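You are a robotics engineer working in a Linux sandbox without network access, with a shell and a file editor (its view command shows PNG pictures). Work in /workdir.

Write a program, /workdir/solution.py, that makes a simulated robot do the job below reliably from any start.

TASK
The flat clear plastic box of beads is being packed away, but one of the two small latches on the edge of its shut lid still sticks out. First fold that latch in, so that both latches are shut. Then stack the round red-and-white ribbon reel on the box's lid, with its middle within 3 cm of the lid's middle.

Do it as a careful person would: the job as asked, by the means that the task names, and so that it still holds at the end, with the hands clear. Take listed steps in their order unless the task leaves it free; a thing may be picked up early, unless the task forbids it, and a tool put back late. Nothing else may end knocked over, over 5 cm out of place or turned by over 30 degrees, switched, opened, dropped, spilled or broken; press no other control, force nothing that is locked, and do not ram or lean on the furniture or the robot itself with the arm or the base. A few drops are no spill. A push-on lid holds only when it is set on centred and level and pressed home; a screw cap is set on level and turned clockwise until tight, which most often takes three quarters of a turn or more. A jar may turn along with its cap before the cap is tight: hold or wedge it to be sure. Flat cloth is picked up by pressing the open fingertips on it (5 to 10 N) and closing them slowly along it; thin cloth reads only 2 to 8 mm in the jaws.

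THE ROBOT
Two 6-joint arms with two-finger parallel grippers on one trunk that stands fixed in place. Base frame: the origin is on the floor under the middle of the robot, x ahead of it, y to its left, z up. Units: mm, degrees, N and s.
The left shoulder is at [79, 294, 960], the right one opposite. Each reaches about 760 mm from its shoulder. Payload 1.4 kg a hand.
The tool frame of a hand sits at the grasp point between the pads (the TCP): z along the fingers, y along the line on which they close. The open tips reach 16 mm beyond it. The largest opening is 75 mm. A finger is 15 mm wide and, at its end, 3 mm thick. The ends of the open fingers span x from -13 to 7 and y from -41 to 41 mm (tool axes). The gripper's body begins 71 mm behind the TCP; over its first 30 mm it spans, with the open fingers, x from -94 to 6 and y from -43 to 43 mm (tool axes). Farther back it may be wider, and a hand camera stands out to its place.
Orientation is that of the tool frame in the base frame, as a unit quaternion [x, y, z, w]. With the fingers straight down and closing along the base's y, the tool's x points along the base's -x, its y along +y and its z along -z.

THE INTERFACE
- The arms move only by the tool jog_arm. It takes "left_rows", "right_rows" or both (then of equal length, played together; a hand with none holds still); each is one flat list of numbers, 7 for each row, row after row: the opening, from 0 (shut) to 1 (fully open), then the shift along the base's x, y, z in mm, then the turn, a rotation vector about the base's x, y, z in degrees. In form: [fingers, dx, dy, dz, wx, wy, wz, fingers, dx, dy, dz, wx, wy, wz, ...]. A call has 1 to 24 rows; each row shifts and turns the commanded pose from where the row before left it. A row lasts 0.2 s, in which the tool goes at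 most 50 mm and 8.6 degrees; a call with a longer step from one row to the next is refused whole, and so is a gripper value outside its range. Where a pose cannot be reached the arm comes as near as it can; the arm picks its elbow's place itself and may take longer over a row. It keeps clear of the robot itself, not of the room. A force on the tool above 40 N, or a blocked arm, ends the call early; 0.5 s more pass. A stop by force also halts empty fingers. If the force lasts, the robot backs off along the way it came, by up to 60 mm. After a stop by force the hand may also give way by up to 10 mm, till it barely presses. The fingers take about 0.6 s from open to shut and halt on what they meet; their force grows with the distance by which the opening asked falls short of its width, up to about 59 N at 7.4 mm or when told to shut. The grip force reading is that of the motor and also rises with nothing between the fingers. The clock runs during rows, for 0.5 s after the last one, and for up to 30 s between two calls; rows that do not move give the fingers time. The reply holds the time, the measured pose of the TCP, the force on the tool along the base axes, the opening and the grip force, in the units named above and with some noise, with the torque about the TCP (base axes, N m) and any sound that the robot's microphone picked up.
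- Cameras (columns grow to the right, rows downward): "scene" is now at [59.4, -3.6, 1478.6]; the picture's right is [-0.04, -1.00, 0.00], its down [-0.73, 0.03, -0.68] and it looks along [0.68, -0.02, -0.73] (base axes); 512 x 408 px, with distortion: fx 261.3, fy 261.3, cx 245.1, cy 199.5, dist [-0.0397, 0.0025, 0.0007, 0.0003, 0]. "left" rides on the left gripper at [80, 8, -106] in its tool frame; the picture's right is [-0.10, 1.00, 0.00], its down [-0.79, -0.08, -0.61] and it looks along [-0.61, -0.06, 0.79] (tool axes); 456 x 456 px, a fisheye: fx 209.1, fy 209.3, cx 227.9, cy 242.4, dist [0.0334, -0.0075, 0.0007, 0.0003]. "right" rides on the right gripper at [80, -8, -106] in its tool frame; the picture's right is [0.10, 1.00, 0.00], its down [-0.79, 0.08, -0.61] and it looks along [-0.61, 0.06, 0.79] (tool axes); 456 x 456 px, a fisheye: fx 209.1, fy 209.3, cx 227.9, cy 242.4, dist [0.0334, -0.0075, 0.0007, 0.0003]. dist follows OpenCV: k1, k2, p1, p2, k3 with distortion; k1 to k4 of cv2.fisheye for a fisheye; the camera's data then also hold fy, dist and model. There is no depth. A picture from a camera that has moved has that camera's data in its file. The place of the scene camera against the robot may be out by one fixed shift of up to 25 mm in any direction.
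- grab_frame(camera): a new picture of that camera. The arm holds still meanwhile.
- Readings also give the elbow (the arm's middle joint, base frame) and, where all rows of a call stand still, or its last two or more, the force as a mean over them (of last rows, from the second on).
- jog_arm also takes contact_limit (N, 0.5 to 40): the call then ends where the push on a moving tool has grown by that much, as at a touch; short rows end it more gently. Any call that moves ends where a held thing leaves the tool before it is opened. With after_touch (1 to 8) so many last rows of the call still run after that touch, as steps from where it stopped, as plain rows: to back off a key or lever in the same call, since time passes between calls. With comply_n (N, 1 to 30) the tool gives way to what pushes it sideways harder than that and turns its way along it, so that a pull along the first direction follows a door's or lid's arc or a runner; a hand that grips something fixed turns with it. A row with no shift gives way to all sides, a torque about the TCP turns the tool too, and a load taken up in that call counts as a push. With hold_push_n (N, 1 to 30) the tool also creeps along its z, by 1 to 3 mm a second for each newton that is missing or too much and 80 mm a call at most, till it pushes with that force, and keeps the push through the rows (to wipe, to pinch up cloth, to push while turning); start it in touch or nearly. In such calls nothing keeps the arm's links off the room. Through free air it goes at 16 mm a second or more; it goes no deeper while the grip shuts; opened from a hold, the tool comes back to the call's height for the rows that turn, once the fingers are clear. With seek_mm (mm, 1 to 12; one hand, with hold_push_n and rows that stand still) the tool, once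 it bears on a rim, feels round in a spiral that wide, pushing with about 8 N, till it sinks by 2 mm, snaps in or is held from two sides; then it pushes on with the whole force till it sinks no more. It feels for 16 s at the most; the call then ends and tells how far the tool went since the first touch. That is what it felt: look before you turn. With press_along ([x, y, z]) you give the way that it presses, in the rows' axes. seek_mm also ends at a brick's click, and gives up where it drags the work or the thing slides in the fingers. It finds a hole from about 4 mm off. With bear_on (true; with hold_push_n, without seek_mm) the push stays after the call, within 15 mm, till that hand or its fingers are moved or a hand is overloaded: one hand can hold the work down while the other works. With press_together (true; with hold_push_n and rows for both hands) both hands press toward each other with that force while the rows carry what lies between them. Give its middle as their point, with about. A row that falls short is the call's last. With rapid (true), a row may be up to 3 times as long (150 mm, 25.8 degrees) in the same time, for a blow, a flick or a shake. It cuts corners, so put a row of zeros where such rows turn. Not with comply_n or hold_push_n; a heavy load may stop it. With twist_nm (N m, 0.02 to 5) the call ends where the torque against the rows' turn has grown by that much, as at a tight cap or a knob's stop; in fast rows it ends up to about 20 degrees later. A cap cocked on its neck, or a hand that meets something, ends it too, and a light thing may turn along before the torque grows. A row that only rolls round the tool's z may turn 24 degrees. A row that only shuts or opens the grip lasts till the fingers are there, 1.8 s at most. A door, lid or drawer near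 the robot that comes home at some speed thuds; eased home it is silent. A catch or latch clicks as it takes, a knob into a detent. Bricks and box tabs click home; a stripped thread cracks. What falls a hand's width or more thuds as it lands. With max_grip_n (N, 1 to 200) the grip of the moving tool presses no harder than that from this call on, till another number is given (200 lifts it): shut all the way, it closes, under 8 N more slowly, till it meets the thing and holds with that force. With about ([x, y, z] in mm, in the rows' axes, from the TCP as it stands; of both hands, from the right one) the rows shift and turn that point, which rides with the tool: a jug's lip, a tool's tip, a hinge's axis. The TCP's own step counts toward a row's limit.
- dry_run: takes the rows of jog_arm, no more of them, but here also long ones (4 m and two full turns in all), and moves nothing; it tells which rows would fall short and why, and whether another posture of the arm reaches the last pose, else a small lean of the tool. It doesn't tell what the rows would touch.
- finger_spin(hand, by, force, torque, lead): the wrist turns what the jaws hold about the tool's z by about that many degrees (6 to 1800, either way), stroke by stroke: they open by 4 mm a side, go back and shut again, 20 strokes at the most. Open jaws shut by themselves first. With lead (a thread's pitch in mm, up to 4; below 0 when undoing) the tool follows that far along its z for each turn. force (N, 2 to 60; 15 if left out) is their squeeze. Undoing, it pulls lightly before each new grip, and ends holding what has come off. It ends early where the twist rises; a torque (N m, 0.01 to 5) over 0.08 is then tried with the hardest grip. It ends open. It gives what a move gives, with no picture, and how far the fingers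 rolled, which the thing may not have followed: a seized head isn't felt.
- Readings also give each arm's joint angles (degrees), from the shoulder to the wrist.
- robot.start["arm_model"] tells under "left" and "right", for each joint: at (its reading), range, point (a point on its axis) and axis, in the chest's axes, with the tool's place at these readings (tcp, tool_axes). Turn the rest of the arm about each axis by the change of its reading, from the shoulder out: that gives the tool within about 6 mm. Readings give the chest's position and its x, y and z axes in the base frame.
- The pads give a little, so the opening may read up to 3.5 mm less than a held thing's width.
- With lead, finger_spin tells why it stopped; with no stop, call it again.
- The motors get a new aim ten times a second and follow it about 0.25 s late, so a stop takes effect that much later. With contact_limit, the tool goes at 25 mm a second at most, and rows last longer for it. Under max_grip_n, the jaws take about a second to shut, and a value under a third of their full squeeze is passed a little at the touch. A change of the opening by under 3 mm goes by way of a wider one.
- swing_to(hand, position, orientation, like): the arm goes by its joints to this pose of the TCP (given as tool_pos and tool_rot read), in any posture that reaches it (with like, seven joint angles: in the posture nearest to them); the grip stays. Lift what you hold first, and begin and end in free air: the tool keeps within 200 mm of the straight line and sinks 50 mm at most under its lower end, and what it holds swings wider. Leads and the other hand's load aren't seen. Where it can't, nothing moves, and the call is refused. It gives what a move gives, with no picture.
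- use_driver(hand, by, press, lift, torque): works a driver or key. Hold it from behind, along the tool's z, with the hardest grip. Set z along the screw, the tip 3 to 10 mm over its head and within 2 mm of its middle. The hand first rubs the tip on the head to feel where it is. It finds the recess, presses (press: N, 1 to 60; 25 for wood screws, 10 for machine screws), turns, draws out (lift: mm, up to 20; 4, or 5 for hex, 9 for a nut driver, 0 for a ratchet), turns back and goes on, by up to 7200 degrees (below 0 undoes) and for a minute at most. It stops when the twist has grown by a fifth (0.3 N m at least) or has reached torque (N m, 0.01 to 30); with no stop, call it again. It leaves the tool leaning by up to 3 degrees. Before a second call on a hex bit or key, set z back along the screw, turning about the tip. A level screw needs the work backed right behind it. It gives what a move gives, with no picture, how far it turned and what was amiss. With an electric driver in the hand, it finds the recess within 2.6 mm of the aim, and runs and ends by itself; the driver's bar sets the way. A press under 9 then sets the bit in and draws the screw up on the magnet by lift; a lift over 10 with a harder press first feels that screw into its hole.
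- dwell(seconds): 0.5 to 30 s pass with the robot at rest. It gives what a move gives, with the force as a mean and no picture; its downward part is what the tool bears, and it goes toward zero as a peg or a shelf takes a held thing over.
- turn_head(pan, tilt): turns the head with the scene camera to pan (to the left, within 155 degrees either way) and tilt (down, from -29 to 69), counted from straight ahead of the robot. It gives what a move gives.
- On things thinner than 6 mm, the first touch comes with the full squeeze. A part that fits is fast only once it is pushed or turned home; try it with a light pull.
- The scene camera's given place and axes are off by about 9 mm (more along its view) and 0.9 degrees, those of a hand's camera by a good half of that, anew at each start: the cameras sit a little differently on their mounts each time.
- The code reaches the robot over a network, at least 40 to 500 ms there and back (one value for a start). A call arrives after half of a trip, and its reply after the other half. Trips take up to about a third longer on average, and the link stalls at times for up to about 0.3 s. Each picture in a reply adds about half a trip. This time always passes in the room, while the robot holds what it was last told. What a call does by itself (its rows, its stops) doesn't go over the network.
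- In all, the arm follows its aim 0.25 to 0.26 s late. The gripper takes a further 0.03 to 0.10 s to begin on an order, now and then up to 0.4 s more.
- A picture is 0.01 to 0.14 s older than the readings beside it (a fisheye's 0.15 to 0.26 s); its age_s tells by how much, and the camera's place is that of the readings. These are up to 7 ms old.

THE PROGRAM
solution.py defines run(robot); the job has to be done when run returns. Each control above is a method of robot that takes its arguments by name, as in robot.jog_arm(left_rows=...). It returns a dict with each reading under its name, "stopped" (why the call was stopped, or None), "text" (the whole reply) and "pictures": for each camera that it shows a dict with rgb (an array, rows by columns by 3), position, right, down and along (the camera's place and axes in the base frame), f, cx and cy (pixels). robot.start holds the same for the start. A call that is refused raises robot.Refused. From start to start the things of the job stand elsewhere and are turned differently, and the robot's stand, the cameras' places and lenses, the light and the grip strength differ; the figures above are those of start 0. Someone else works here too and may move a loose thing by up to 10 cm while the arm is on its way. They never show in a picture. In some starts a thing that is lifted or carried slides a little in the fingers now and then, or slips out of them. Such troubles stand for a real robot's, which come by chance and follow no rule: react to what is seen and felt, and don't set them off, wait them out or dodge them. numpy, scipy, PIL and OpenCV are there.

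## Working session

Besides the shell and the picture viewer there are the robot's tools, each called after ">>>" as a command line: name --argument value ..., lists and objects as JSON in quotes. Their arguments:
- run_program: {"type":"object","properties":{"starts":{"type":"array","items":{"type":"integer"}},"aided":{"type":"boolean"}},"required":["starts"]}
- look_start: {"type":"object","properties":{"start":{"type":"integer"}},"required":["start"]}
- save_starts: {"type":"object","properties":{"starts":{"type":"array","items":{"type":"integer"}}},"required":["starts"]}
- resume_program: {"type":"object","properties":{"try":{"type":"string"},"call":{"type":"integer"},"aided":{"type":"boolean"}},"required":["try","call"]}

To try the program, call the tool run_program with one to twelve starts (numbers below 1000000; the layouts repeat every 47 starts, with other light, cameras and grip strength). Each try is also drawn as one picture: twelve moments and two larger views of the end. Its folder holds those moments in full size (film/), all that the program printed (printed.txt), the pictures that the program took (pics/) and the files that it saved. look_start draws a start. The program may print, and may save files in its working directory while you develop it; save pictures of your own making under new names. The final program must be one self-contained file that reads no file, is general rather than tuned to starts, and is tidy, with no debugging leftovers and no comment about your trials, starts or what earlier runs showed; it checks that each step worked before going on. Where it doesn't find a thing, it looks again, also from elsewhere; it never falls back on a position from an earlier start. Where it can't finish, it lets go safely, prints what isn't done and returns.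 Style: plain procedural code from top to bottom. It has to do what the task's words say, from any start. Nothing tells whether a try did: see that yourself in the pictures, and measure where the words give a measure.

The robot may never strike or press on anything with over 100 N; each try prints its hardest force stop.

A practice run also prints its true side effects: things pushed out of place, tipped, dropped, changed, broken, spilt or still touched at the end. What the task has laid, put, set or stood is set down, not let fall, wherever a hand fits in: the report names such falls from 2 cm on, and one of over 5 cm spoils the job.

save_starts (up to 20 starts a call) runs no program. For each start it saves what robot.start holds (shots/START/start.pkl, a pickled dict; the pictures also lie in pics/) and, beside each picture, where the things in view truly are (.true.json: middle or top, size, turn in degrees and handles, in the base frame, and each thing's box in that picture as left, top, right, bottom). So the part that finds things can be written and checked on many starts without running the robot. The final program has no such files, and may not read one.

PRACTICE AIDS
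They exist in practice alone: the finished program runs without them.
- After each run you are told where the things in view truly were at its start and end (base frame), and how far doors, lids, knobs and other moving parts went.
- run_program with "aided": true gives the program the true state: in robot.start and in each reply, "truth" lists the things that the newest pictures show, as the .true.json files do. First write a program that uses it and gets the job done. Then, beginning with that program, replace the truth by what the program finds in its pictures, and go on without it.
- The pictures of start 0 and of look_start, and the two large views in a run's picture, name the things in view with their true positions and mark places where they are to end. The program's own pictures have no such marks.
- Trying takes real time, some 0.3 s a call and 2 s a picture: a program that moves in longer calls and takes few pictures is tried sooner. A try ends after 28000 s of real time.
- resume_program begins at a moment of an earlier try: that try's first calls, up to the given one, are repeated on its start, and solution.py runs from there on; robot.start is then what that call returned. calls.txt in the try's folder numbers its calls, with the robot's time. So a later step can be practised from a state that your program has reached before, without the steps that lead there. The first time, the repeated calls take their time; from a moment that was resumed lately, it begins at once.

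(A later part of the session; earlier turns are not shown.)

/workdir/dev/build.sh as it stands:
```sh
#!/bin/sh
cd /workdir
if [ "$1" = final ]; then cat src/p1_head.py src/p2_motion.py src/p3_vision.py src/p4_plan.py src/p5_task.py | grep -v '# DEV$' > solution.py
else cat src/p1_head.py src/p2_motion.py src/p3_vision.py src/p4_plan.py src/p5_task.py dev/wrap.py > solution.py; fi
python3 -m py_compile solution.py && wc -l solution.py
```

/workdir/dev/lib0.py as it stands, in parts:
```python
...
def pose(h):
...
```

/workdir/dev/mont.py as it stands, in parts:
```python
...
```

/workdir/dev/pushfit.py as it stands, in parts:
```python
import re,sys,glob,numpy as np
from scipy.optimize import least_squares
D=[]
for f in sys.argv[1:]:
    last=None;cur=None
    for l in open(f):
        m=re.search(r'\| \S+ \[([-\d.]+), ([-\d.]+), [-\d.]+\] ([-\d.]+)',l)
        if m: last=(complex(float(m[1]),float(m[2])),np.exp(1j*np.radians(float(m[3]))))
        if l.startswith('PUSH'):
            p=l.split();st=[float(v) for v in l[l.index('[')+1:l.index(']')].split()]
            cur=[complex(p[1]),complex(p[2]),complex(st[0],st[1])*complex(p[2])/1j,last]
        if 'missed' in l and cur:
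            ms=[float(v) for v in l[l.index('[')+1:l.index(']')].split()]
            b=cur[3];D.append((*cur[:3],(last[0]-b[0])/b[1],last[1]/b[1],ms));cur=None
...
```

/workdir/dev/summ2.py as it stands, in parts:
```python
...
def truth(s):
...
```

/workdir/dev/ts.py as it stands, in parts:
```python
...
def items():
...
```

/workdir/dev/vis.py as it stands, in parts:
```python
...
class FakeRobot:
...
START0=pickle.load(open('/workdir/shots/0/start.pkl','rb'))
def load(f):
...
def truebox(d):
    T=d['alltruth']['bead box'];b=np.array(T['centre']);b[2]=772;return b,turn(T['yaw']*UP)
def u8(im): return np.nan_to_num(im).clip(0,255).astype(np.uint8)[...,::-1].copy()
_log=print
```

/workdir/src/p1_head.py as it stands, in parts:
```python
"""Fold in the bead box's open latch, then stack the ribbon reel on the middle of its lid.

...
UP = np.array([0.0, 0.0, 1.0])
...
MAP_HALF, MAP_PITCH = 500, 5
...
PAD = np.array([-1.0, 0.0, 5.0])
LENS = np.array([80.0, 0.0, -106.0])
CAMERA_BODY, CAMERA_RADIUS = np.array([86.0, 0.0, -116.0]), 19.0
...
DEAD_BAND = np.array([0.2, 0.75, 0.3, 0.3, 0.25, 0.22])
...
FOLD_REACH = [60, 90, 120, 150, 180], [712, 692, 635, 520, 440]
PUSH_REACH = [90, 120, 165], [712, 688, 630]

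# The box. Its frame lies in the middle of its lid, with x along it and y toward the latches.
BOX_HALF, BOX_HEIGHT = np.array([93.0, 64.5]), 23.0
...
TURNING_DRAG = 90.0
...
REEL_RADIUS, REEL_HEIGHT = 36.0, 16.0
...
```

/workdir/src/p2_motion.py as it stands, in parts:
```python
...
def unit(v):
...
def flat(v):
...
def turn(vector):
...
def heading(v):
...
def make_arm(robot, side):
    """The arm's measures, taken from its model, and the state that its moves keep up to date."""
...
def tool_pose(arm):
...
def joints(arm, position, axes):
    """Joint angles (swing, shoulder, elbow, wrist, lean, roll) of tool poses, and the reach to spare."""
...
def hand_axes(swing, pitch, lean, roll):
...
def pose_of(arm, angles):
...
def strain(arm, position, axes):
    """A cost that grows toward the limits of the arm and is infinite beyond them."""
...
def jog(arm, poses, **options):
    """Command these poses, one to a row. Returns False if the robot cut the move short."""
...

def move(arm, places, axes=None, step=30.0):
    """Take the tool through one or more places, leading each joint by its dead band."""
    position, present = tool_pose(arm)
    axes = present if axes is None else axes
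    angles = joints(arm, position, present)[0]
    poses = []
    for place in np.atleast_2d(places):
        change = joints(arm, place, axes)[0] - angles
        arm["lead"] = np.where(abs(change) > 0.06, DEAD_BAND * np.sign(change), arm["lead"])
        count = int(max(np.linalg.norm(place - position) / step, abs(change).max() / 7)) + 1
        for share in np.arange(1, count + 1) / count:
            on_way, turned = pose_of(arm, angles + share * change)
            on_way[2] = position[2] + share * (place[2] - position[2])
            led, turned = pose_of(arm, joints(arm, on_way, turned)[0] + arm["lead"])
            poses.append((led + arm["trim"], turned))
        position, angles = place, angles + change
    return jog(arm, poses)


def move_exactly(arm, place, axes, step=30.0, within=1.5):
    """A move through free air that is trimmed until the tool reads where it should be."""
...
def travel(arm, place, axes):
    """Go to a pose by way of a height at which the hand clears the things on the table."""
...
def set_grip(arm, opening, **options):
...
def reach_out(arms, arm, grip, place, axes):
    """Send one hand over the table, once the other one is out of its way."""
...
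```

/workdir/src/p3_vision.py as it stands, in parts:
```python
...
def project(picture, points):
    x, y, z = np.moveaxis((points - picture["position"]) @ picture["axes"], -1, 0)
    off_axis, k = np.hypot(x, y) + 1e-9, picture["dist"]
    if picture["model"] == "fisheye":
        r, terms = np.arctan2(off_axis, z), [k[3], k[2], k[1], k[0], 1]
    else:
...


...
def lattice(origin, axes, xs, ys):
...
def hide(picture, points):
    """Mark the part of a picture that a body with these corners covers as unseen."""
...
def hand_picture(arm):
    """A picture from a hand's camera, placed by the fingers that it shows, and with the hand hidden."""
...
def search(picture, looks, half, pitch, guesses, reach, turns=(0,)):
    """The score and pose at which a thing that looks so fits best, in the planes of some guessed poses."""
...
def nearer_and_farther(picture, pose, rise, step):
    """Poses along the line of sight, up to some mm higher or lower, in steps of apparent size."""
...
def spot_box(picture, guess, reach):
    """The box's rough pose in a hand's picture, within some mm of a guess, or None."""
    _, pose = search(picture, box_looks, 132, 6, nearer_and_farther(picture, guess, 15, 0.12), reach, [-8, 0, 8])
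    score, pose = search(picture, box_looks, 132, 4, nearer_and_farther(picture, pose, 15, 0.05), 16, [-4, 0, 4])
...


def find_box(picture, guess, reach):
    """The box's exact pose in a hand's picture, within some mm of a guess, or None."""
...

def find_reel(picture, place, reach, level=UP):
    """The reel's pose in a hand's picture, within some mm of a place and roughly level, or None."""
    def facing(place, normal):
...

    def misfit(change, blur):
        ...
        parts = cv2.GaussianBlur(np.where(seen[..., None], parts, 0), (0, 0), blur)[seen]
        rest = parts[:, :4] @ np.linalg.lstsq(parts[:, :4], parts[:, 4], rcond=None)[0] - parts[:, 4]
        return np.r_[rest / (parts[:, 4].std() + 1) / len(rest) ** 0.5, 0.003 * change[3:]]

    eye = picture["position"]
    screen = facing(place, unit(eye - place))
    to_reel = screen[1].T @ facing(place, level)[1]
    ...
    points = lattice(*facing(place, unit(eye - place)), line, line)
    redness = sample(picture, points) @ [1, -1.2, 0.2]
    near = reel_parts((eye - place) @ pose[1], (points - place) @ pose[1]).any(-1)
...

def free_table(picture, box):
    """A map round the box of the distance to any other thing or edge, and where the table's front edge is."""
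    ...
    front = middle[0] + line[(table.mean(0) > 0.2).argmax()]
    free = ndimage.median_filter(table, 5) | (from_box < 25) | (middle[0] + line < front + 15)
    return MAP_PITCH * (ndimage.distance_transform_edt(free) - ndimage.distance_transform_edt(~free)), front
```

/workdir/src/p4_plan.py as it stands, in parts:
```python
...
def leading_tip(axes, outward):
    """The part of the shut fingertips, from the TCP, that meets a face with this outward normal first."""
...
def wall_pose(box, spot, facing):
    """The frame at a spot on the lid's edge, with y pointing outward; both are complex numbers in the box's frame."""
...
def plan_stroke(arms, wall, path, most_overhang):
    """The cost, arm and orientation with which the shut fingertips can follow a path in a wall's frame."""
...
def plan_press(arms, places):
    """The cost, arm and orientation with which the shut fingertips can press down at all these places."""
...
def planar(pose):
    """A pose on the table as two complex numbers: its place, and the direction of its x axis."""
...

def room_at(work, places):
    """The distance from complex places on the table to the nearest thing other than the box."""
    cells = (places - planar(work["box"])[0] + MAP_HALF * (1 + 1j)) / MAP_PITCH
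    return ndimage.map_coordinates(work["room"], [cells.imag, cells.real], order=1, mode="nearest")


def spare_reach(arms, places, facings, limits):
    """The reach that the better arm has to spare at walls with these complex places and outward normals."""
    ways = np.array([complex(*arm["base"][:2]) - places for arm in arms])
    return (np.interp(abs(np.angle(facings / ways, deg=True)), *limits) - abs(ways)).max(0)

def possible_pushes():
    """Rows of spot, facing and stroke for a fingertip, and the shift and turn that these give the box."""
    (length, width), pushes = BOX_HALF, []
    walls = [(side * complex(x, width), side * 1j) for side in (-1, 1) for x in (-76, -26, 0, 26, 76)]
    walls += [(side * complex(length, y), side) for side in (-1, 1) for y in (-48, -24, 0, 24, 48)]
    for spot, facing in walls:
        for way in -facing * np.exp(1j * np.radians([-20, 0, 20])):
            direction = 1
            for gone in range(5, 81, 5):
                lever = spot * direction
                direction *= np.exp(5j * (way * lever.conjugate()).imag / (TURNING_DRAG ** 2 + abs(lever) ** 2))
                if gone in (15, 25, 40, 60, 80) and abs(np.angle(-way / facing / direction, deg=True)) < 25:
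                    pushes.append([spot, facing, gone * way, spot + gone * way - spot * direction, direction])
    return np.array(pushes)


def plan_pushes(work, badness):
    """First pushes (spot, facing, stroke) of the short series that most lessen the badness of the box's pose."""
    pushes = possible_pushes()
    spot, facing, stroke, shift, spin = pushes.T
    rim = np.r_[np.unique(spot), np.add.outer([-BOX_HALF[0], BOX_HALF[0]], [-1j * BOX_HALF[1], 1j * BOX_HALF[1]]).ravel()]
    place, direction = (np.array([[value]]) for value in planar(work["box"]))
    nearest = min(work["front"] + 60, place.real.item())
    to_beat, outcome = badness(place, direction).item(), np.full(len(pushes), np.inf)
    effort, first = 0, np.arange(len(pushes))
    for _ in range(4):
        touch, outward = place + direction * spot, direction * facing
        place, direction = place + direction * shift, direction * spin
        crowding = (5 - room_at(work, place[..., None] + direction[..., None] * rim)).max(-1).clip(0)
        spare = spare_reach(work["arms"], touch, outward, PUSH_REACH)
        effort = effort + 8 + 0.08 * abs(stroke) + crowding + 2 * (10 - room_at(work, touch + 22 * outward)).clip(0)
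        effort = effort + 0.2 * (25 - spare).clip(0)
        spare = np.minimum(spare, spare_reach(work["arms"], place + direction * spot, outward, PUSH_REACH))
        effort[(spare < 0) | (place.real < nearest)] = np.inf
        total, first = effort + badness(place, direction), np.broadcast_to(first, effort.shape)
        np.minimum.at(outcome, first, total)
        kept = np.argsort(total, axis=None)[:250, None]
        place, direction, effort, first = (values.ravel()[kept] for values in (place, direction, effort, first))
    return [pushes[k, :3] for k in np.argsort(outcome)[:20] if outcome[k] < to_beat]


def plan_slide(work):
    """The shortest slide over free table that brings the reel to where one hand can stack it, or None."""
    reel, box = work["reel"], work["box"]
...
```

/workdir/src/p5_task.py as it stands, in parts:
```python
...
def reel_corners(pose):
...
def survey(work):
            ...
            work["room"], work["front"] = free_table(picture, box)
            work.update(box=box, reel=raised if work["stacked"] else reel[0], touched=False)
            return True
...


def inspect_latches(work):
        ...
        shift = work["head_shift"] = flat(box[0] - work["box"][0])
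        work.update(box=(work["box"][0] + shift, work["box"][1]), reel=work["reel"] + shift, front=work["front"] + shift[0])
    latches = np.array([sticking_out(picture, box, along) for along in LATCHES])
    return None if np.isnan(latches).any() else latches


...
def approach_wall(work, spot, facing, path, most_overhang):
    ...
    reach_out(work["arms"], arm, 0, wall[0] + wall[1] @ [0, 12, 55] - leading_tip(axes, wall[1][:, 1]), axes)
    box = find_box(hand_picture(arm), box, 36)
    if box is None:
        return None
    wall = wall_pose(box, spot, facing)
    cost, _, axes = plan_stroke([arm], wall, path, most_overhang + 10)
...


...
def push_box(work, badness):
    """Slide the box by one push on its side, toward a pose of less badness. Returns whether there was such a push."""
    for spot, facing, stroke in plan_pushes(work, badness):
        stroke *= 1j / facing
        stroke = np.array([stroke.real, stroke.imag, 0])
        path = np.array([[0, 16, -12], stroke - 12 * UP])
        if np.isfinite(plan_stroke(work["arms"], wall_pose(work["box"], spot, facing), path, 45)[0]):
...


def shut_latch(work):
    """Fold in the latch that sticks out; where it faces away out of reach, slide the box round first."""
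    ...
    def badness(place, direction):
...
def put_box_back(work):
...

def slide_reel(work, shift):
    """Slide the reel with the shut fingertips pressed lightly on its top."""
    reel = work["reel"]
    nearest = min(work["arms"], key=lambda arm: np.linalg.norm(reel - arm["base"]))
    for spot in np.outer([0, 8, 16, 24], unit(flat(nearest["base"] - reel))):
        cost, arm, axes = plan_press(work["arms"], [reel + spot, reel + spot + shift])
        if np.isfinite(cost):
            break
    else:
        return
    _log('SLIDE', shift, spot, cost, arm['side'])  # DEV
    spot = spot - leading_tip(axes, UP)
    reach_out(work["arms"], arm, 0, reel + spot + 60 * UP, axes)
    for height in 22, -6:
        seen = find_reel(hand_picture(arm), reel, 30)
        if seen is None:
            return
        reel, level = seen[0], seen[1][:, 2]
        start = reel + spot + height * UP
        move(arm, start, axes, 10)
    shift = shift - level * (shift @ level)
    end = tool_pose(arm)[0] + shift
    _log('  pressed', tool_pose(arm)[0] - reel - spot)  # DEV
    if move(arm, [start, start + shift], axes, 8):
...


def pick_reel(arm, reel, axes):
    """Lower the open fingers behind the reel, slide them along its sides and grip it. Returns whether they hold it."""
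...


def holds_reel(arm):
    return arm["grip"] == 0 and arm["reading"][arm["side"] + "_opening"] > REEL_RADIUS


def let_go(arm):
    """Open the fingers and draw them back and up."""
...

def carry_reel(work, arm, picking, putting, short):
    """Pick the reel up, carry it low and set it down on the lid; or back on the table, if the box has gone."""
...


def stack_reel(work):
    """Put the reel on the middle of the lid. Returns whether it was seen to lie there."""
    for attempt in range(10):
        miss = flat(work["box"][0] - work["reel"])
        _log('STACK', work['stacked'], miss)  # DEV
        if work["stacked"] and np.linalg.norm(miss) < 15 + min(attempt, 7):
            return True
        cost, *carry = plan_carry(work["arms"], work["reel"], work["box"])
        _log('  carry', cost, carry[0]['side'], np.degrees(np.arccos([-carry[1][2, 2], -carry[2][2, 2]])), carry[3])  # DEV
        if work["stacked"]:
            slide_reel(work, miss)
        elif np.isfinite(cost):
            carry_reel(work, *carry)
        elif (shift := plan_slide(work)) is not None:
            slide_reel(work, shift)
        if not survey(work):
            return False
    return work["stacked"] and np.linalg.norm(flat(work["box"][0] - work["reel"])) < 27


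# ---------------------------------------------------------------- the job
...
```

```bash
cd /workdir/dev; cat > t.py <<'E'
import vis
from vis import *
src=open('/workdir/src/p3_vision.py').read()
var={'cur':src,
 'notop':src.replace('parts[:, :4]','parts[:, 1:4]').replace('[1, -1.2, 0.2]','[1, -1.7, 0.7]'),
 'notop2':src.replace('parts[:, :4]','parts[:, 1:4]')}
fs=[f for r in ('015_start0','015_start7','016_start8','016_start34','016_start6') for f in sorted(glob.glob(f'/workdir/runs/{r}/g*t.pkl'))]+[f'/workdir/runs/016_start4/g{n}_left.pkl' for n in (148,150,152)]
vis._log=lambda *a:L.append(a)
for f in fs:
    d,a=load(f);a['clarity']=1
    if 'pick_reel' not in d['who'] and 'slide_reel' not in d['who']: continue
    p=hand_picture(a);g=np.array(d['alltruth']['ribbon reel']['centre'])+[0,0,8];s=p['position']-g
    out=f[14:-9]+' %2.0f '%np.degrees(np.arcsin(unit(s)[2]))
    for k,v in var.items():
        exec(v,vars(vis));L=[];r=vis.find_reel(p,g,60)
        out+='| %s %s %s '%((r[0]-g).round(1),(r[1][:2,2]*57).round(),L[0][0][-4:]) if r else '| none %s'%L[0][0]
    print(' '.join(out.split()))
E
python3 t.py
```

```text
015_start0/g030_ 29 | [ 25.8 -14.9 -0.4] [ 1. -2.] 0.03 | [ 25.4 -15. -0.2] [ 1. -2.] 0.03 | [ 25.5 -15. -0.2] [ 1. -3.] 0.04
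015_start0/g035_ 17 | [3.1 4. 4.9] [ 1. -3.] 0.03 | [2.9 3.7 5. ] [ 1. -3.] 0.03 | [2.9 3.6 5.1] [ 1. -3.] 0.04
015_start0/g045_ 29 | [-0.6 0.6 -1.1] [ 1. -2.] 0.03 | [-1. 0.4 -0.9] [ 2. -2.] 0.03 | [-0.9 0.5 -0.9] [ 1. -3.] 0.05
015_start0/g048_ 15 | [ 0.6 -0.8 -0. ] [ 2. -3.] 0.06 | [ 0. -1. 0.2] [ 2. -3.] 0.06 | [ 0.3 -0.9 0.2] [ 1. -3.] 0.08
015_start0/g051_ 8 | [1.5 1.1 0. ] [ 3. -2.] 0.07 | [0.9 0.9 0.4] [ 2. -3.] 0.06 | [1.3 1. 0.5] [ 1. -3.] 0.09
015_start0/g053_ 10 | [0.1 2.6 0.4] [ 1. -3.] 0.07 | [-0.4 2.4 0.4] [ 1. -3.] 0.07 | [-0.5 2.4 0.7] [ 1. -3.] 0.07
015_start7/g032_ 27 | [0.9 3.2 0.5] [-0. -3.] 0.04 | [0.6 3.1 0.7] [-0. -3.] 0.03 | [0.7 3.1 0.6] [-0. -3.] 0.04
015_start7/g034_ 13 | [0.1 1.2 1.2] [-0. -3.] 0.10 | [-0.5 1. 1.3] [-0. -3.] 0.08 | [-0.2 1.1 1.3] [-1. -3.] 0.11
015_start7/g036_ 7 | none reel score 0.81 rest 0.26| [1.2 0.1 0.9] [-1. -3.] 0.07 | [1.7 0.2 1.1] [-1. -3.] 0.10
015_start7/g038_ 7 | [1.5 1.3 0.9] [-1. -4.] 0.15 | [-4.5 0.4 4.8] [-6. -7.] 0.19 | [0.8 1.3 1.5] [-2. -4.] 0.16
015_start7/g055 68 | [-2.1 -2. 0. ] [1. 1.] 0.02 | [-2.1 -2. -0. ] [1. 1.] 0.03 | [-2.1 -2. 0. ] [1. 1.] 0.02
015_start7/g057 64 | [-1.5 -1.5 0.2] [1. 1.] 0.02 | [-1.5 -1.5 0.2] [1. 1.] 0.02 | [-1.5 -1.5 0.2] [1. 1.] 0.02
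016_start8/g122_ 28 | [ 2.9 6.7 11.8] [-3. -0.] 0.05 | [ 2.6 6.6 11.9] [-3. -0.] 0.05 | [ 2.8 6.7 11.9] [-3. -0.] 0.06
016_start8/g127_ 18 | [-0.3 8.7 11.8] [-3. -0.] 0.14 | [-0.9 8.5 12. ] [-3. -0.] 0.14 | [-0.6 8.6 12.1] [-3. -1.] 0.17
016_start8/g130_ 12 | [-0.5 10.8 11.7] [-3. -1.] 0.13 | [-0.9 10.6 11.7] [-3. -1.] 0.10 | [-0.3 10.9 11.9] [-4. -1.] 0.15
016_start8/g132_ 14 | [-1.3 12. 11.5] [-3. -1.] 0.19 | [-2. 11.7 11.5] [-3. -1.] 0.16 | [-1.9 11.8 11.7] [-4. -1.] 0.19
016_start34/g194_ 36 | [34.2 0.1 9. ] [-3. -1.] 0.05 | [34.1 0.1 9. ] [-3. -1.] 0.04 | [34.2 0.1 9. ] [-3. -1.] 0.05
016_start34/g196_ 33 | [2.5 3.5 4.6] [-3. -1.] 0.01 | [2.4 3.4 4.6] [-3. -1.] 0.01 | [2.5 3.5 4.6] [-3. -1.] 0.01
016_start34/g204_ 31 | [6.6 1.1 9.1] [-3. -1.] 0.04 | [6.4 1. 9.1] [-3. -1.] 0.03 | [6.5 1.1 9.2] [-3. -1.] 0.04
016_start34/g206_ 19 | [1.3 0.8 7.6] [-3. -1.] 0.12 | [1.3 0.8 7.5] [-2. -1.] 0.13 | [1.3 0.8 7.6] [-3. -1.] 0.12
016_start34/g208_ 12 | [1.8 0.9 7.5] [-4. -1.] 0.15 | [1.8 1. 7.3] [-3. -1.] 0.15 | [1.8 0.9 7.5] [-3. -1.] 0.15
016_start34/g210_ 13 | [0.6 3.3 6.6] [-3. -2.] 0.17 | [-0. 3.3 6.6] [-3. -2.] 0.16 | [0.2 3.3 6.9] [-4. -2.] 0.17
016_start6/g029 45 | [ 2. 8.8 -5.6] [ 2. -2.] 0.02 | [ 1.9 8.9 -5.4] [ 2. -2.] 0.03 | [ 1.9 8.9 -5.4] [ 2. -2.] 0.05
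016_start6/g031 32 | [ 4.1 7.3 -5.8] [ 2. -2.] 0.06 | [ 4. 7.6 -5.6] [ 2. -2.] 0.06 | [ 4. 7.6 -5.6] [ 2. -2.] 0.07
016_start6/g034 27 | [ 5.5 5.3 -6. ] [ 1. -1.] 0.10 | [ 5.5 5.4 -6. ] [ 1. -1.] 0.09 | [ 5.4 5.4 -5.9] [ 1. -1.] 0.10
016_start6/g039 32 | [ 4.8 5.5 -3.7] [ 1. -2.] 0.05 | [ 4.4 6.1 -3.2] [ 2. -2.] 0.05 | [ 4.5 6. -3.3] [ 2. -2.] 0.06
016_start4/g148 28 | [ 0.5 -5.3 5.5] [-1. 2.] 0.07 | [ 0.3 -5. 5.6] [-1. 2.] 0.07 | [ 0.4 -5.1 5.6] [-1. 2.] 0.08
016_start4/g150 16 | [ 0.8 -5.6 4.8] [-2. 2.] 0.14 | [ 0.1 -5. 4.9] [-2. 2.] 0.13 | [ 0.7 -5.5 4.9] [-2. 2.] 0.14
016_start4/g152 9 | [ 41.3 -31. -11.5] [ 2. -7.] 0.11 | [ 36.2 -27.3 -8.9] [ 1. -5.] 0.12 | [ 37.3 -28.1 -9.8] [ 2. -6.] 0.12
```

```bash
cd /workdir; cp -r src dev/src_016; python3 - <<'E'
import re
def sub(f,a,b):
    s=open(f).read();assert s.count(a)==1,(f,a,s.count(a));open(f,'w').write(s.replace(a,b))
def fn(f,name,new):
    s=open(f).read();m=re.search(r'^def %s\(.*?(?=^\S|\Z)'%name,s.replace('def %s('%name,'def %s('%name),re.S|re.M)
    i=s.index('def %s('%name);m=re.search(r'\n\n\n(?=\S)|\n?\Z',s[i:]);open(f,'w').write(s[:i]+new.strip('\n')+s[i+m.start():])
open('dev/ed.py','w').write('''import re
def sub(f,a,b):
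    f='/workdir/src/'+f;s=open(f).read();assert s.count(a)==1,(f,a,s.count(a));open(f,'w').write(s.replace(a,b))
def fn(f,name,new):
    f='/workdir/src/'+f;s=open(f).read();i=s.index('\\ndef %s('%name)+1;m=re.search(r'\\n\\n\\n(?=\\S)|\\n?\\Z',s[i:]);open(f,'w').write(s[:i]+new.strip('\\n')+s[i+m.start():])
P1,P2,P3,P4,P5='p1_head.py','p2_motion.py','p3_vision.py','p4_plan.py','p5_task.py'
''')
E
cd dev; python3 - <<'E'
from ed import *
fn(P2,'move','''
def move(arm, places, axes=None, step=30.0):
    """Take the tool through one or more places, leading each joint by its dead band and slowing near full stretch."""
    position, present = tool_pose(arm)
    axes = present if axes is None else axes
    angles = joints(arm, position, present)[0]
    poses, shares = [], np.linspace(0, 1, 50)
    for place in np.atleast_2d(places):
        change = joints(arm, place, axes)[0] - angles
        arm["lead"] = np.where(abs(change) > 0.06, DEAD_BAND * np.sign(change), arm["lead"])
        stretching = 12 * abs(change[2] / (angles[2] + shares[1:] * change[2]))
        pace = stretching.clip(max(np.linalg.norm(place - position) / step, abs(change).max() / 7, 0.1))
        rows = np.r_[0, pace.cumsum()] / len(pace)
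        for share in np.interp(np.linspace(0, rows[-1], int(rows[-1]) + 2)[1:], rows, shares):
            on_way, turned = pose_of(arm, angles + share * change)
            on_way[2] = position[2] + share * (place[2] - position[2])
            poses.append(pose_of(arm, joints(arm, on_way + arm["trim"], turned)[0] + arm["lead"]))
        position, angles = place, angles + change
    return jog(arm, poses)
''')
sub(P3,"0.003 * change[3:]]","0.007 * change[:3], 0.003 * change[3:]]")
sub(P3,"[1, -1.2, 0.2]","[1, -1.5, 0.5]")
sub(P3,"nearer_and_farther(picture, guess, 15, 0.12)","nearer_and_farther(picture, guess, reach / 2, 0.12)")
sub(P3,"def free_table(picture, box):","def free_table(picture, box, reel):")
sub(P3,"""    free = ndimage.median_filter(table, 5) | (from_box < 25) | (middle[0] + line < front + 15)""",
"""    from_reel = np.linalg.norm(flat(lattice(middle - reel[0], np.eye(3), line, line)), axis=-1) - REEL_RADIUS
    free = ndimage.median_filter(table, 5) | (from_box < 25) | (from_reel < 45) | (middle[0] + line < front + 15)""")
fn(P4,'plan_carry','''
def levelled(pose):
    """The slight turn from upright to the upright of a thing that lies flat, as a hand sees it."""
    return turn(np.degrees(np.cross(UP, pose[1][:, 2])).clip(-6, 6))


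def plan_carry(arms, reel, box, margin=0):
    """The cost and arm to stack the reel, the hand's orientation at both ends, and how far it sets it down short."""
    plans = []
    for arm in arms:
        tilt, swerve, more_tilt, short = np.mgrid[10:48:2.5, -60:61:10, 0:11:5, 0:49:4].reshape(4, -1)
        to_reel, to_box = (unit(flat(thing[0] - arm["base"])) for thing in (reel, box))
        picking = levelled(reel) @ hand_axes(heading(to_reel) + swerve, tilt, 0, 0)
        putting = levelled(box) @ hand_axes(heading(to_box), tilt + more_tilt, 0, 0)
        pick, put = reel[0] - picking @ PAD, box[0] + REEL_HEIGHT * UP - np.outer(short, to_box) - putting @ PAD
        cost = 0.3 * abs(tilt - 22) + 0.1 * abs(swerve) + 0.6 * more_tilt + 1.5 * short
        cost += strain(arm, pick + margin * to_reel, picking) + strain(arm, put + margin / 3 * to_box, putting)
        camera = (pick + picking @ CAMERA_BODY - box[0]) @ box[1]
        over_box = (abs(camera[:, :2]) < BOX_HALF + CAMERA_RADIUS + 25).all(1)
        cost[over_box & (tilt > 35)] = np.inf
        for side in -1, 1:
            finger = (reel[0] + 45 * side * picking[..., 1] - box[0]) @ box[1]
            cost += 2 * (20 - (abs(finger[:, :2]) - BOX_HALF).max(1)).clip(0, 30)
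        best = cost.argmin()
        plans.append((cost[best], arm, picking[best], putting[best], short[best] * to_box))
    return min(plans, key=lambda plan: plan[0])
''')
fn(P4,'room_at','''
def room_at(work, places):
    """The distances from complex places on the table to the reel, to the box, and to the nearest other thing."""
    middle, direction = planar(work["box"])
    cells, near = (places - middle + MAP_HALF * (1 + 1j)) / MAP_PITCH, (places - middle) / direction
    return (abs(places - planar(work["reel"])[0]) - REEL_RADIUS,
            np.hypot((abs(near.real) - BOX_HALF[0]).clip(0), (abs(near.imag) - BOX_HALF[1]).clip(0)),
            ndimage.map_coordinates(work["room"], [cells.imag, cells.real], order=1, mode="nearest"))
''')
fn(P4,'possible_pushes','''
def possible_pushes():
    """Rows of spot, facing and length for a fingertip's push, and the shift and turn that it gives the box."""
    (length, width), pushes = BOX_HALF, []
    walls = [(side * complex(x, width), side * 1j) for side in (-1, 1) for x in (-76, -26, 0, 26, 76)]
    walls += [(side * complex(length, y), side) for side in (-1, 1) for y in (-48, -24, 0, 24, 48)]
    for spot, facing in walls:
        direction = 1
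        for gone in range(5, 81, 5):
            lever = spot * direction
            direction *= np.exp(-5j * (facing * lever.conjugate()).imag / (TURNING_DRAG ** 2 + abs(lever) ** 2))
            if gone in (20, 35, 55, 80):
                pushes.append([spot, facing, gone, spot - gone * facing - spot * direction, direction])
    return np.array(pushes)
''')
fn(P4,'plan_pushes','''
def plan_pushes(work, badness):
    """First pushes (spot, facing, length) of the short series that most lessen the badness of the box's pose."""
    def crowding(places):
        to_reel, _, to_others = room_at(work, places)
        return np.maximum(20 - to_reel, 5 - to_others).clip(0)

    pushes = possible_pushes()
    spot, facing, length, shift, spin = pushes.T
    rim = np.r_[np.unique(spot), BOX_HALF @ [[1, 1, -1, -1], [1j, -1j, 1j, -1j]]]
    place, direction = (np.array([[value]]) for value in planar(work["box"]))
    nearest = min(work["front"] + 60, place.real.item())
    to_beat, outcome = badness(place, direction).item(), np.full(len(pushes), np.inf)
    effort, first = 0, np.arange(len(pushes))
    for _ in range(5):
        touch, outward = place + direction * spot, direction * facing
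        place, direction = place + direction * shift, direction * spin
        spare = np.minimum(*(spare_reach(work["arms"], at, outward, PUSH_REACH) for at in (touch, touch - length * outward)))
        effort = effort + 8 + 0.05 * abs(length) + 0.2 * (25 - spare).clip(0) + 2 * crowding(touch + 22 * outward)
        effort += crowding(place[..., None] + direction[..., None] * rim).max(-1) + 0.05 * badness(place, direction)
        effort[(spare < 0) | (place.real < nearest)] = np.inf
        total, first = effort + badness(place, direction), np.broadcast_to(first, effort.shape)
        np.minimum.at(outcome, first, total)
        kept = np.argsort(total, axis=None)[:250, None]
        place, direction, effort, first = (values.ravel()[kept] for values in (place, direction, effort, first))
    return [(spot[k], facing[k], length[k].real) for k in np.argsort(outcome)[:20] if outcome[k] < to_beat]
''')
fn(P4,'plan_slide','''
def plan_slide(work, margin):
    """The first of two straight slides over free table that best bring the reel to where one hand can stack it."""
    def effort(start, leg):
        track = start + np.linspace(0.2, 1, 5) * leg
        _, to_box, to_others = room_at(work, track)
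        crowding = (REEL_RADIUS - np.min([to_box - 25, to_others, track.real - work["front"] - 15], 0)).clip(0)
        return abs(leg) * (1 + 0.3 * crowding.mean(-1, keepdims=True)) + 5 * crowding[..., -1:]

    bases = np.array([complex(*arm["base"][:2]) for arm in work["arms"]])
    legs = np.outer(np.arange(30, 151, 30), np.exp(2j * np.pi * np.arange(24) / 24)).ravel()
    reel, first, second = planar(work["reel"])[0], legs[:, None, None], np.r_[0, 2 * legs][:, None]
    pressing = (np.maximum(abs(reel - bases), abs(reel + first - bases)) - PUT_REACH).clip(0)
    picking = (abs(reel + first + second - bases) - PICK_REACH + margin).clip(0)
    putting = (abs(planar(work["box"])[0] - bases) - PUT_REACH).clip(0)
    cost = effort(reel, first) + 1.3 * effort(reel + first, second) + 10 * (picking + putting)
    best = legs[(cost.min((1, 2)) + 30 * pressing.min((1, 2))).argmin()]
    return np.array([best.real, best.imag, 0])
''')
sub(P1,"PUSH_REACH = [90, 120, 165], [712, 688, 630]\n","PUSH_REACH = [90, 120, 165], [712, 688, 630]\nPICK_REACH, PUT_REACH = 640.0, 715.0\n")
sub(P5,"free_table(picture, box)","free_table(picture, box, reel)")
sub(P5,"reel=raised if work[\"stacked\"] else reel[0],","reel=(raised, reel[1]) if work[\"stacked\"] else reel,")
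sub(P5,"""        work.update(box=(work["box"][0] + shift, work["box"][1]), reel=work["reel"] + shift, front=work["front"] + shift[0])
""","""        for thing in "box", "reel":
            work[thing] = work[thing][0] + shift, work[thing][1]
""")
sub(P5,"box = find_box(hand_picture(arm), box, 36)\n    if box is None:\n        return None\n    wall","box = find_box(hand_picture(arm), box, 54)\n    if box is None:\n        return None\n    wall")
sub(P5,"""    for spot, facing, stroke in plan_pushes(work, badness):
        stroke *= 1j / facing
        stroke = np.array([stroke.real, stroke.imag, 0])
""","""    for spot, facing, length in plan_pushes(work, badness):
        stroke = np.array([0, -length - 7, 0])
""")
fn(P5,'slide_reel','''
def slide_reel(work, shift):
    """Slide the reel with the shut fingertips pressed lightly on its top."""
    reel = work["reel"]
    nearest = min(work["arms"], key=lambda arm: np.linalg.norm(reel[0] - arm["base"]))
    for spot in np.outer([0, 8, 16, 24], unit(flat(nearest["base"] - reel[0]))):
        cost, arm, axes = plan_press(work["arms"], [reel[0] + spot, reel[0] + spot + shift])
        if cost < 50:
            break
    _log('SLIDE', shift, spot, cost, arm['side'])  # DEV
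    if np.isinf(cost):
        return
    spot = spot - leading_tip(axes, UP)
    reach_out(work["arms"], arm, 0, reel[0] + spot + 70 * UP, axes)
    for reach, height in (50, 35), (20, 6):
        reel = find_reel(hand_picture(arm), reel, reach)
        if reel is None or not move(arm, reel[0] + spot + height * UP, axes, 10):
            return
    start, end = reel[0] + spot - 9 * UP, reel[0] + spot + shift
    if move(arm, start, axes, 6) and move(arm, [start, start + shift], axes, 8):
        move(arm, [start + shift, start + shift + 0.8 * flat(end - tool_pose(arm)[0]).clip(-20, 20)], axes, 8)
    move(arm, tool_pose(arm)[0] + 30 * UP, axes, 10)
''')
sub(P3,"def find_reel(picture, place, reach, level=UP):\n    \"\"\"The reel's pose in a hand's picture, within some mm of a place and roughly level, or None.\"\"\"","def find_reel(picture, guess, reach):\n    \"\"\"The reel's pose in a hand's picture, within some mm of a guess, or None.\"\"\"")
sub(P3,"    eye = picture[\"position\"]\n    screen","    eye, place, level = picture[\"position\"], guess[0], guess[1][:, 2]\n    screen")
fn(P5,'pick_reel','''
def behind(reel, axes, back, height):
    """The place of the TCP that has the pads some mm behind and above the middle of the reel's top."""
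    return reel[0] - back * unit(np.cross(axes[:, 1], UP)) + height * UP - axes @ PAD


def grip_reel(arm, reel, axes):
    """Lower the open fingers behind the reel, slide them along its sides and grip it. Returns whether they hold it."""
    move_exactly(arm, behind(reel, axes, 24, 24), axes, 10, 4)
    reel = find_reel(hand_picture(arm), reel, 20)
    if reel is None:
        return False
    for back in 22, 0:
        if not move_exactly(arm, behind(reel, axes, back, 0), axes, 8, 2.5):
            return False
    return set_grip(arm, 0, max_grip_n=25) > 2 * REEL_RADIUS - 6
''')
sub(P5,'"_opening"] > REEL_RADIUS','"_opening"] > 1.5 * REEL_RADIUS')
fn(P5,'carry_reel','''
def carry_reel(work, arm, picking, putting):
    """Pick the reel up, carry it low and set it down on the lid; or back on the table, if that cannot be done."""
    box, reel = work["box"], work["reel"]
    reach_out(work["arms"], arm, 1, box[0] - putting @ (LENS + [-40, 0, 195]), putting)
    box = find_box(hand_picture(arm), box, 54)
    if box is None:
        return
    reel = reel[0] + (box[0] - work["box"][0]) / 2, levelled(box)
    travel(arm, behind(reel, picking, 25, 70), picking)
    reel = find_reel(hand_picture(arm), reel, 60)
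    if reel is None:
        return
    cost, _, picking, putting, short = plan_carry([arm], reel, box)
    _log('  carry', cost, np.degrees(np.arccos([-picking[2, 2], -putting[2, 2]])), short)  # DEV
    if np.isinf(cost):
        return
    if grip_reel(arm, reel, picking):
        picked_at, seen = tool_pose(arm)[0], None
        lifted, over_lid = picked_at + (BOX_HEIGHT + 20) * UP, (REEL_HEIGHT + 20) * UP - short - putting @ PAD
        if move_exactly(arm, lifted, picking, 10, 6) and holds_reel(arm) and move(arm, box[0] + over_lid, putting, 20):
            picture, (position, axes) = hand_picture(arm), tool_pose(arm)
            hide(picture, reel_corners((position + axes @ PAD, axes @ picking.T)))
            seen = spot_box(picture, box, 30)
        if seen is not None and holds_reel(arm):
            move(arm, [seen[0] + over_lid - 8 * UP, seen[0] + over_lid - 27 * UP], putting, 6)
            _log('  set down', tool_pose(arm)[0] - seen[0] - over_lid + 20 * UP)  # DEV
        elif holds_reel(arm):
            move(arm, [lifted, picked_at - 4 * UP], picking, 12)
    let_go(arm)
''')
fn(P5,'stack_reel','''
def stack_reel(work):
    """Put the reel on the middle of the lid. Returns whether it was seen to lie there."""
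    for attempt in range(14):
        miss, margin = flat(work["box"][0] - work["reel"][0]), 15 + 3 * attempt
        _log('STACK', work['stacked'], miss)  # DEV
        if work["stacked"] and np.linalg.norm(miss) < 15 + min(attempt, 7):
            return True
        cost, arm, picking, putting, short = plan_carry(work["arms"], work["reel"], work["box"], margin)
        _log('  carry', cost, arm['side'], np.degrees(np.arccos([-picking[2, 2], -putting[2, 2]])), short)  # DEV
        if work["stacked"]:
            slide_reel(work, miss)
        elif np.isfinite(cost):
            carry_reel(work, arm, picking, putting)
        else:
            slide_reel(work, plan_slide(work, margin))
        if not survey(work):
            return False
    return work["stacked"] and np.linalg.norm(flat(work["box"][0] - work["reel"][0])) < 27
''')
E
./build.sh
cat > simpush.py <<'E'
from vis import *
import vis
from summ2 import truth
exec(open('/workdir/src/p5_task.py').read(),vars(vis));vis._log=lambda *a:None
def model(spot,facing,stroke,c,lost,mu):
    way=stroke/abs(stroke);n=int(abs(stroke)-lost+1);ds=(abs(stroke)-lost)/n;place=0;d=1;tip=spot
    for k in range(n):
        r=(tip-place);rv=np.array([-r.imag,r.real]);M=np.eye(2)+np.outer(rv,rv)/c**2
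        f=complex(*np.linalg.solve(M,[way.real,way.imag]));inn=-facing*d;a=np.angle(f/inn)
        if abs(a)>mu:
            f=inn*np.exp(1j*np.sign(a)*mu);v=complex(*(M@[f.real,f.imag]));f*=(way/inn).real/(v/inn).real
        place+=f*ds;d*=np.exp(1j*ds*(rv@[f.real,f.imag])/c**2);tip+=way*ds
    return place,d
S={}
def survey(work):
    p,d=S['box'];p=p+complex(*rng.normal(0,1.5,2));box=np.array([p.real,p.imag,773]),turn((np.angle(d,deg=True)+rng.normal(0,.7))*UP)
    if work['touched']:
        (op,od),(p,d)=planar(work['box']),planar(box);work['shifted']+=p-op;work['turned']*=d/od
    work.update(box=box,touched=False);return True
def push_box(work,badness):
    for spot,facing,length in plan_pushes(work,badness):
        path=np.array([[0,16,-12],[0,-length-7,-12]])
        if np.isfinite(plan_stroke(work['arms'],wall_pose(work['box'],spot,facing),path,45)[0]): break
        S['log']+='x'
    else: S['log']+='N';return False
    sh,sp=model(spot,facing,-facing*(length+7),92,rng.normal(8,3),rng.uniform(.2,.6));p,d=S['box'];S['box']=p+d*sh,d*sp;work['touched']=True;S['log']+='%d '%length;return True
def fold_latch(work,along):
    wipe=np.array([[0,8,5],[0,5,-11],[0,-1,-13]])
    if np.isinf(plan_stroke(work['arms'],wall_pose(work['box'],complex(along,64.5),1j),wipe,10)[0]): S['log']+='f ';return None
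    S['log']+='F ';S['shut']=True;return True
vis.survey=survey;vis.push_box=push_box;vis.fold_latch=fold_latch;vis.inspect_latches=lambda w:np.array([0. if S['shut'] else 1,0])
r=FakeRobot(None,START0);arms=[make_arm(r,s) for s in('left','right')]
for s in eval(sys.argv[1]):
  for rep in range(int(sys.argv[2])):
    rng=np.random.default_rng(s*100+rep);T=truth(s);off=rng.normal(0,8,2)*(rep>0);b=np.array(T['bead box']['centre'][:2])+off;t0=time.time()
    S.update(box=(complex(*b),np.exp(1j*np.radians(T['bead box']['yaw']))),log='',shut=False);b0=S['box']
    work=dict(arms=arms,touched=False,shifted=0j,turned=1+0j,reel=(np.r_[np.array(T['ribbon reel']['centre'][:2])+off,766],np.eye(3)),room=np.full((201,201),100.),front=min(b[0]-130,425))
    ok=vis.shut_latch(work) and vis.put_box_back(work)
    c=plan_carry(arms,work['reel'],work['box'],15)
    if S['log']!='F ' or c[0]>25: print(s,ok,S['log'],'| off %.0f %.0f'%(abs(S['box'][0]-b0[0]),np.angle(S['box'][1]/b0[1],deg=True)),'| carry %.0f'%c[0],c[1]['side'],np.degrees(np.arccos([-c[2][2,2],-c[3][2,2]])),round(np.linalg.norm(c[4])),plan_slide(work,15).round() if np.isinf(c[0]) else '','%.0fs'%(time.time()-t0),flush=True)
E
python3 simpush.py 'range(47)' 1
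```

```text
1004 solution.py
1 True F  | off 0 0 | carry inf left [10. 10.] 0 [-116.  -31.    0.] 0s
5 True F  | off 0 0 | carry inf left [10. 10.] 0 [-52.  30.   0.] 0s
8 True 80 55 F 80 35 35  | off 4 2 | carry 42 right [47.5 57.5] 8  1s
13 True F  | off 0 -0 | carry 31 left [47.5 57.5] 0  0s
16 True 80 F 80  | off 16 -1 | carry 8 left [47.5 47.5] 0  1s
20 True F  | off 0 0 | carry 68 right [47.5 57.5] 28  0s
21 True F  | off 0 -0 | carry inf left [10. 10.] 0 [-106.  106.    0.] 0s
24 True F  | off 0 0 | carry inf left [10. 10.] 0 [-52. -30.   0.] 0s
25 True 80 F 80  | off 17 0 | carry 32 right [47.5 57.5] 4  1s
26 True F  | off 0 -0 | carry 29 right [47.5 57.5] 0  0s
29 True 55 F 55 20  | off 3 -2 | carry inf left [10. 10.] 0 [-52. -30.   0.] 1s
30 True 80 F 80  | off 17 0 | carry 77 right [47.5 57.5] 36  1s
31 True F  | off 0 0 | carry inf left [10. 10.] 0 [-52. -30.   0.] 0s
32 True 35 F 20  | off 11 -6 | carry 66 right [47.5 57.5] 28  1s
34 True 80 80 F 80 80  | off 9 -7 | carry 78 right [47.5 57.5] 36  1s
38 True 55 F 35  | off 17 4 | carry 14 right [47.5 57.5] 0  1s
39 True 80 35 F 55 55  | off 6 3 | carry 20 right [47.5 57.5] 0  1s
43 False 55 80 Nf Nf Nf Nf Nf Nf Nf Nf Nf Nf Nf Nf  | off 85 28 | carry inf left [10. 10.] 0 [-106.  106.    0.] 4s
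44 True F  | off 0 0 | carry 59 right [47.5 57.5] 24  0s
45 True 20 F  | off 10 3 | carry 2 left [30. 30.] 0  0s
46 True F  | off 0 0 | carry inf left [10. 10.] 0 [-85.  85.   0.] 0s
```

>>> run_program --starts '[1,13,4]' --aided true

```text
start 1: the program ran to its end; ended at 94 s after 55 calls; force stops 0; side effects: none; picture: runs/020_start1/film.png
truly, at the start (base frame, mm): ribbon reel middle [726.0, 4.0, 758.0], turned -137.0 degrees; bead box middle [543.0, 149.0, 760.0], turned 131.0 degrees; bead box lid middle [544.0, 150.0, 772.0], turned to -0.0 degrees (shut 0.0, open 184.0)
truly, at the end (base frame, mm): left bead box latch middle [526.0, 68.0, 767.0], turned to 0.0 degrees (shut 0.0, open 70.0); ribbon reel middle [543.0, 155.0, 781.0], turned -124.0 degrees; bead box middle [543.0, 149.0, 760.0], turned 131.0 degrees; right bead box latch middle [460.0, 144.0, 767.0], turned to -0.0 degrees (shut 0.0, open 70.0); bead box lid middle [544.0, 150.0, 772.0], turned to -0.0 degrees (shut 0.0, open 184.0)
truly, parts that move: bead box lid turns from 0 (shut) to 184 (open) degrees: -0 at the start, -0 to -0 on the way, -0 at the end; left bead box latch turns from 0 (shut) to 70 (open) degrees: 70 at the start, 0 to 70 on the way, 0 at the end; right bead box latch turns from 0 (shut) to 70 (open) degrees: -0 at the start, -0 to -0 on the way, -0 at the end; felt flower turns from 0 (shut) to 55 (open) degrees: 0.2 at the start, 0.2 to 0.2 on the way, 0.2 at the end

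start 13: the program ran to its end; ended at 79 s after 44 calls; force stops 0; side effects: none; picture: runs/020_start13/film.png
truly, at the start (base frame, mm): ribbon reel middle [552.0, -130.0, 758.0], turned 94.0 degrees; bead box middle [740.0, 101.0, 760.0], turned 27.0 degrees
truly, at the end (base frame, mm): left bead box latch middle [665.0, 137.0, 767.0], turned to -0.0 degrees (shut 0.0, open 70.0); ribbon reel middle [729.0, 100.0, 781.0], turned 118.0 degrees; bead box middle [740.0, 101.0, 760.0], turned 27.0 degrees
truly, parts that move: bead box lid turns from 0 (shut) to 184 (open) degrees: -0 at the start, -0 to -0 on the way, -0 at the end; felt flower turns from 0 (shut) to 55 (open) degrees: 0.2 at the start, 0.2 to 0.2 on the way, 0.2 at the end; felt flower turns from 0 (shut) to 55 (open) degrees: 0 at the start, 0 to 0 on the way, 0 at the end; glue pot switch turns from 12 (shut) to -12 (open) degrees: 12 at the start, 12 to 12 on the way, 12 at the end; left bead box latch turns from 0 (shut) to 70 (open) degrees: 70 at the start, -0 to 70 on the way, -0 at the end; crackle bead turns from 0 (shut) to 55 (open) degrees: -0 at the start, -0 to -0 on the way, -0 at the end; right bead box latch turns from 0 (shut) to 70 (open) degrees: -0 at the start, -0 to -0 on the way, -0 at the end; felt flower turns from 0 (shut) to 55 (open) degrees: 0 at the start, 0 to 0 on the way, 0 at the end

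start 4: the program ran to its end; ended at 62 s after 39 calls; force stops 0; side effects: none; picture: runs/020_start4/film.png
truly, at the start (base frame, mm): ribbon reel middle [632.0, -12.0, 758.0], turned 71.0 degrees; bead box middle [660.0, 164.0, 760.0], turned 52.0 degrees; bead box lid middle [661.0, 164.0, 772.0], turned to -0.0 degrees (shut 0.0, open 184.0)
truly, at the end (base frame, mm): left bead box latch middle [577.0, 166.0, 767.0], turned to 0.0 degrees (shut 0.0, open 70.0); ribbon reel middle [658.0, 165.0, 781.0], turned 98.0 degrees; bead box middle [660.0, 164.0, 760.0], turned 52.0 degrees; right bead box latch middle [639.0, 245.0, 767.0], turned to -0.0 degrees (shut 0.0, open 70.0); elastic cord hank middle [579.0, 129.0, 755.0], turned 76.0 degrees
truly, parts that move: bead box lid turns from 0 (shut) to 184 (open) degrees: -0 at the start, -0 to -0 on the way, -0 at the end; left bead box latch turns from 0 (shut) to 70 (open) degrees: 70 at the start, 0 to 70 on the way, 0 at the end; right bead box latch turns from 0 (shut) to 70 (open) degrees: -0 at the start, -0 to -0 on the way, -0 at the end; kitchen scale tare button slides from 0 (shut) to 2 (open) mm: -0 at the start, -0 to -0 on the way, -0 at the end; felt flower turns from 0 (shut) to 55 (open) degrees: 0.2 at the start, 0.2 to 0.2 on the way, 0.2 at the end; felt flower turns from 0 (shut) to 55 (open) degrees: 0.2 at the start, 0.2 to 0.2 on the way, 0.2 at the end; felt flower turns from 0 (shut) to 55 (open) degrees: 0 at the start, 0 to 0 on the way, 0 at the end
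```

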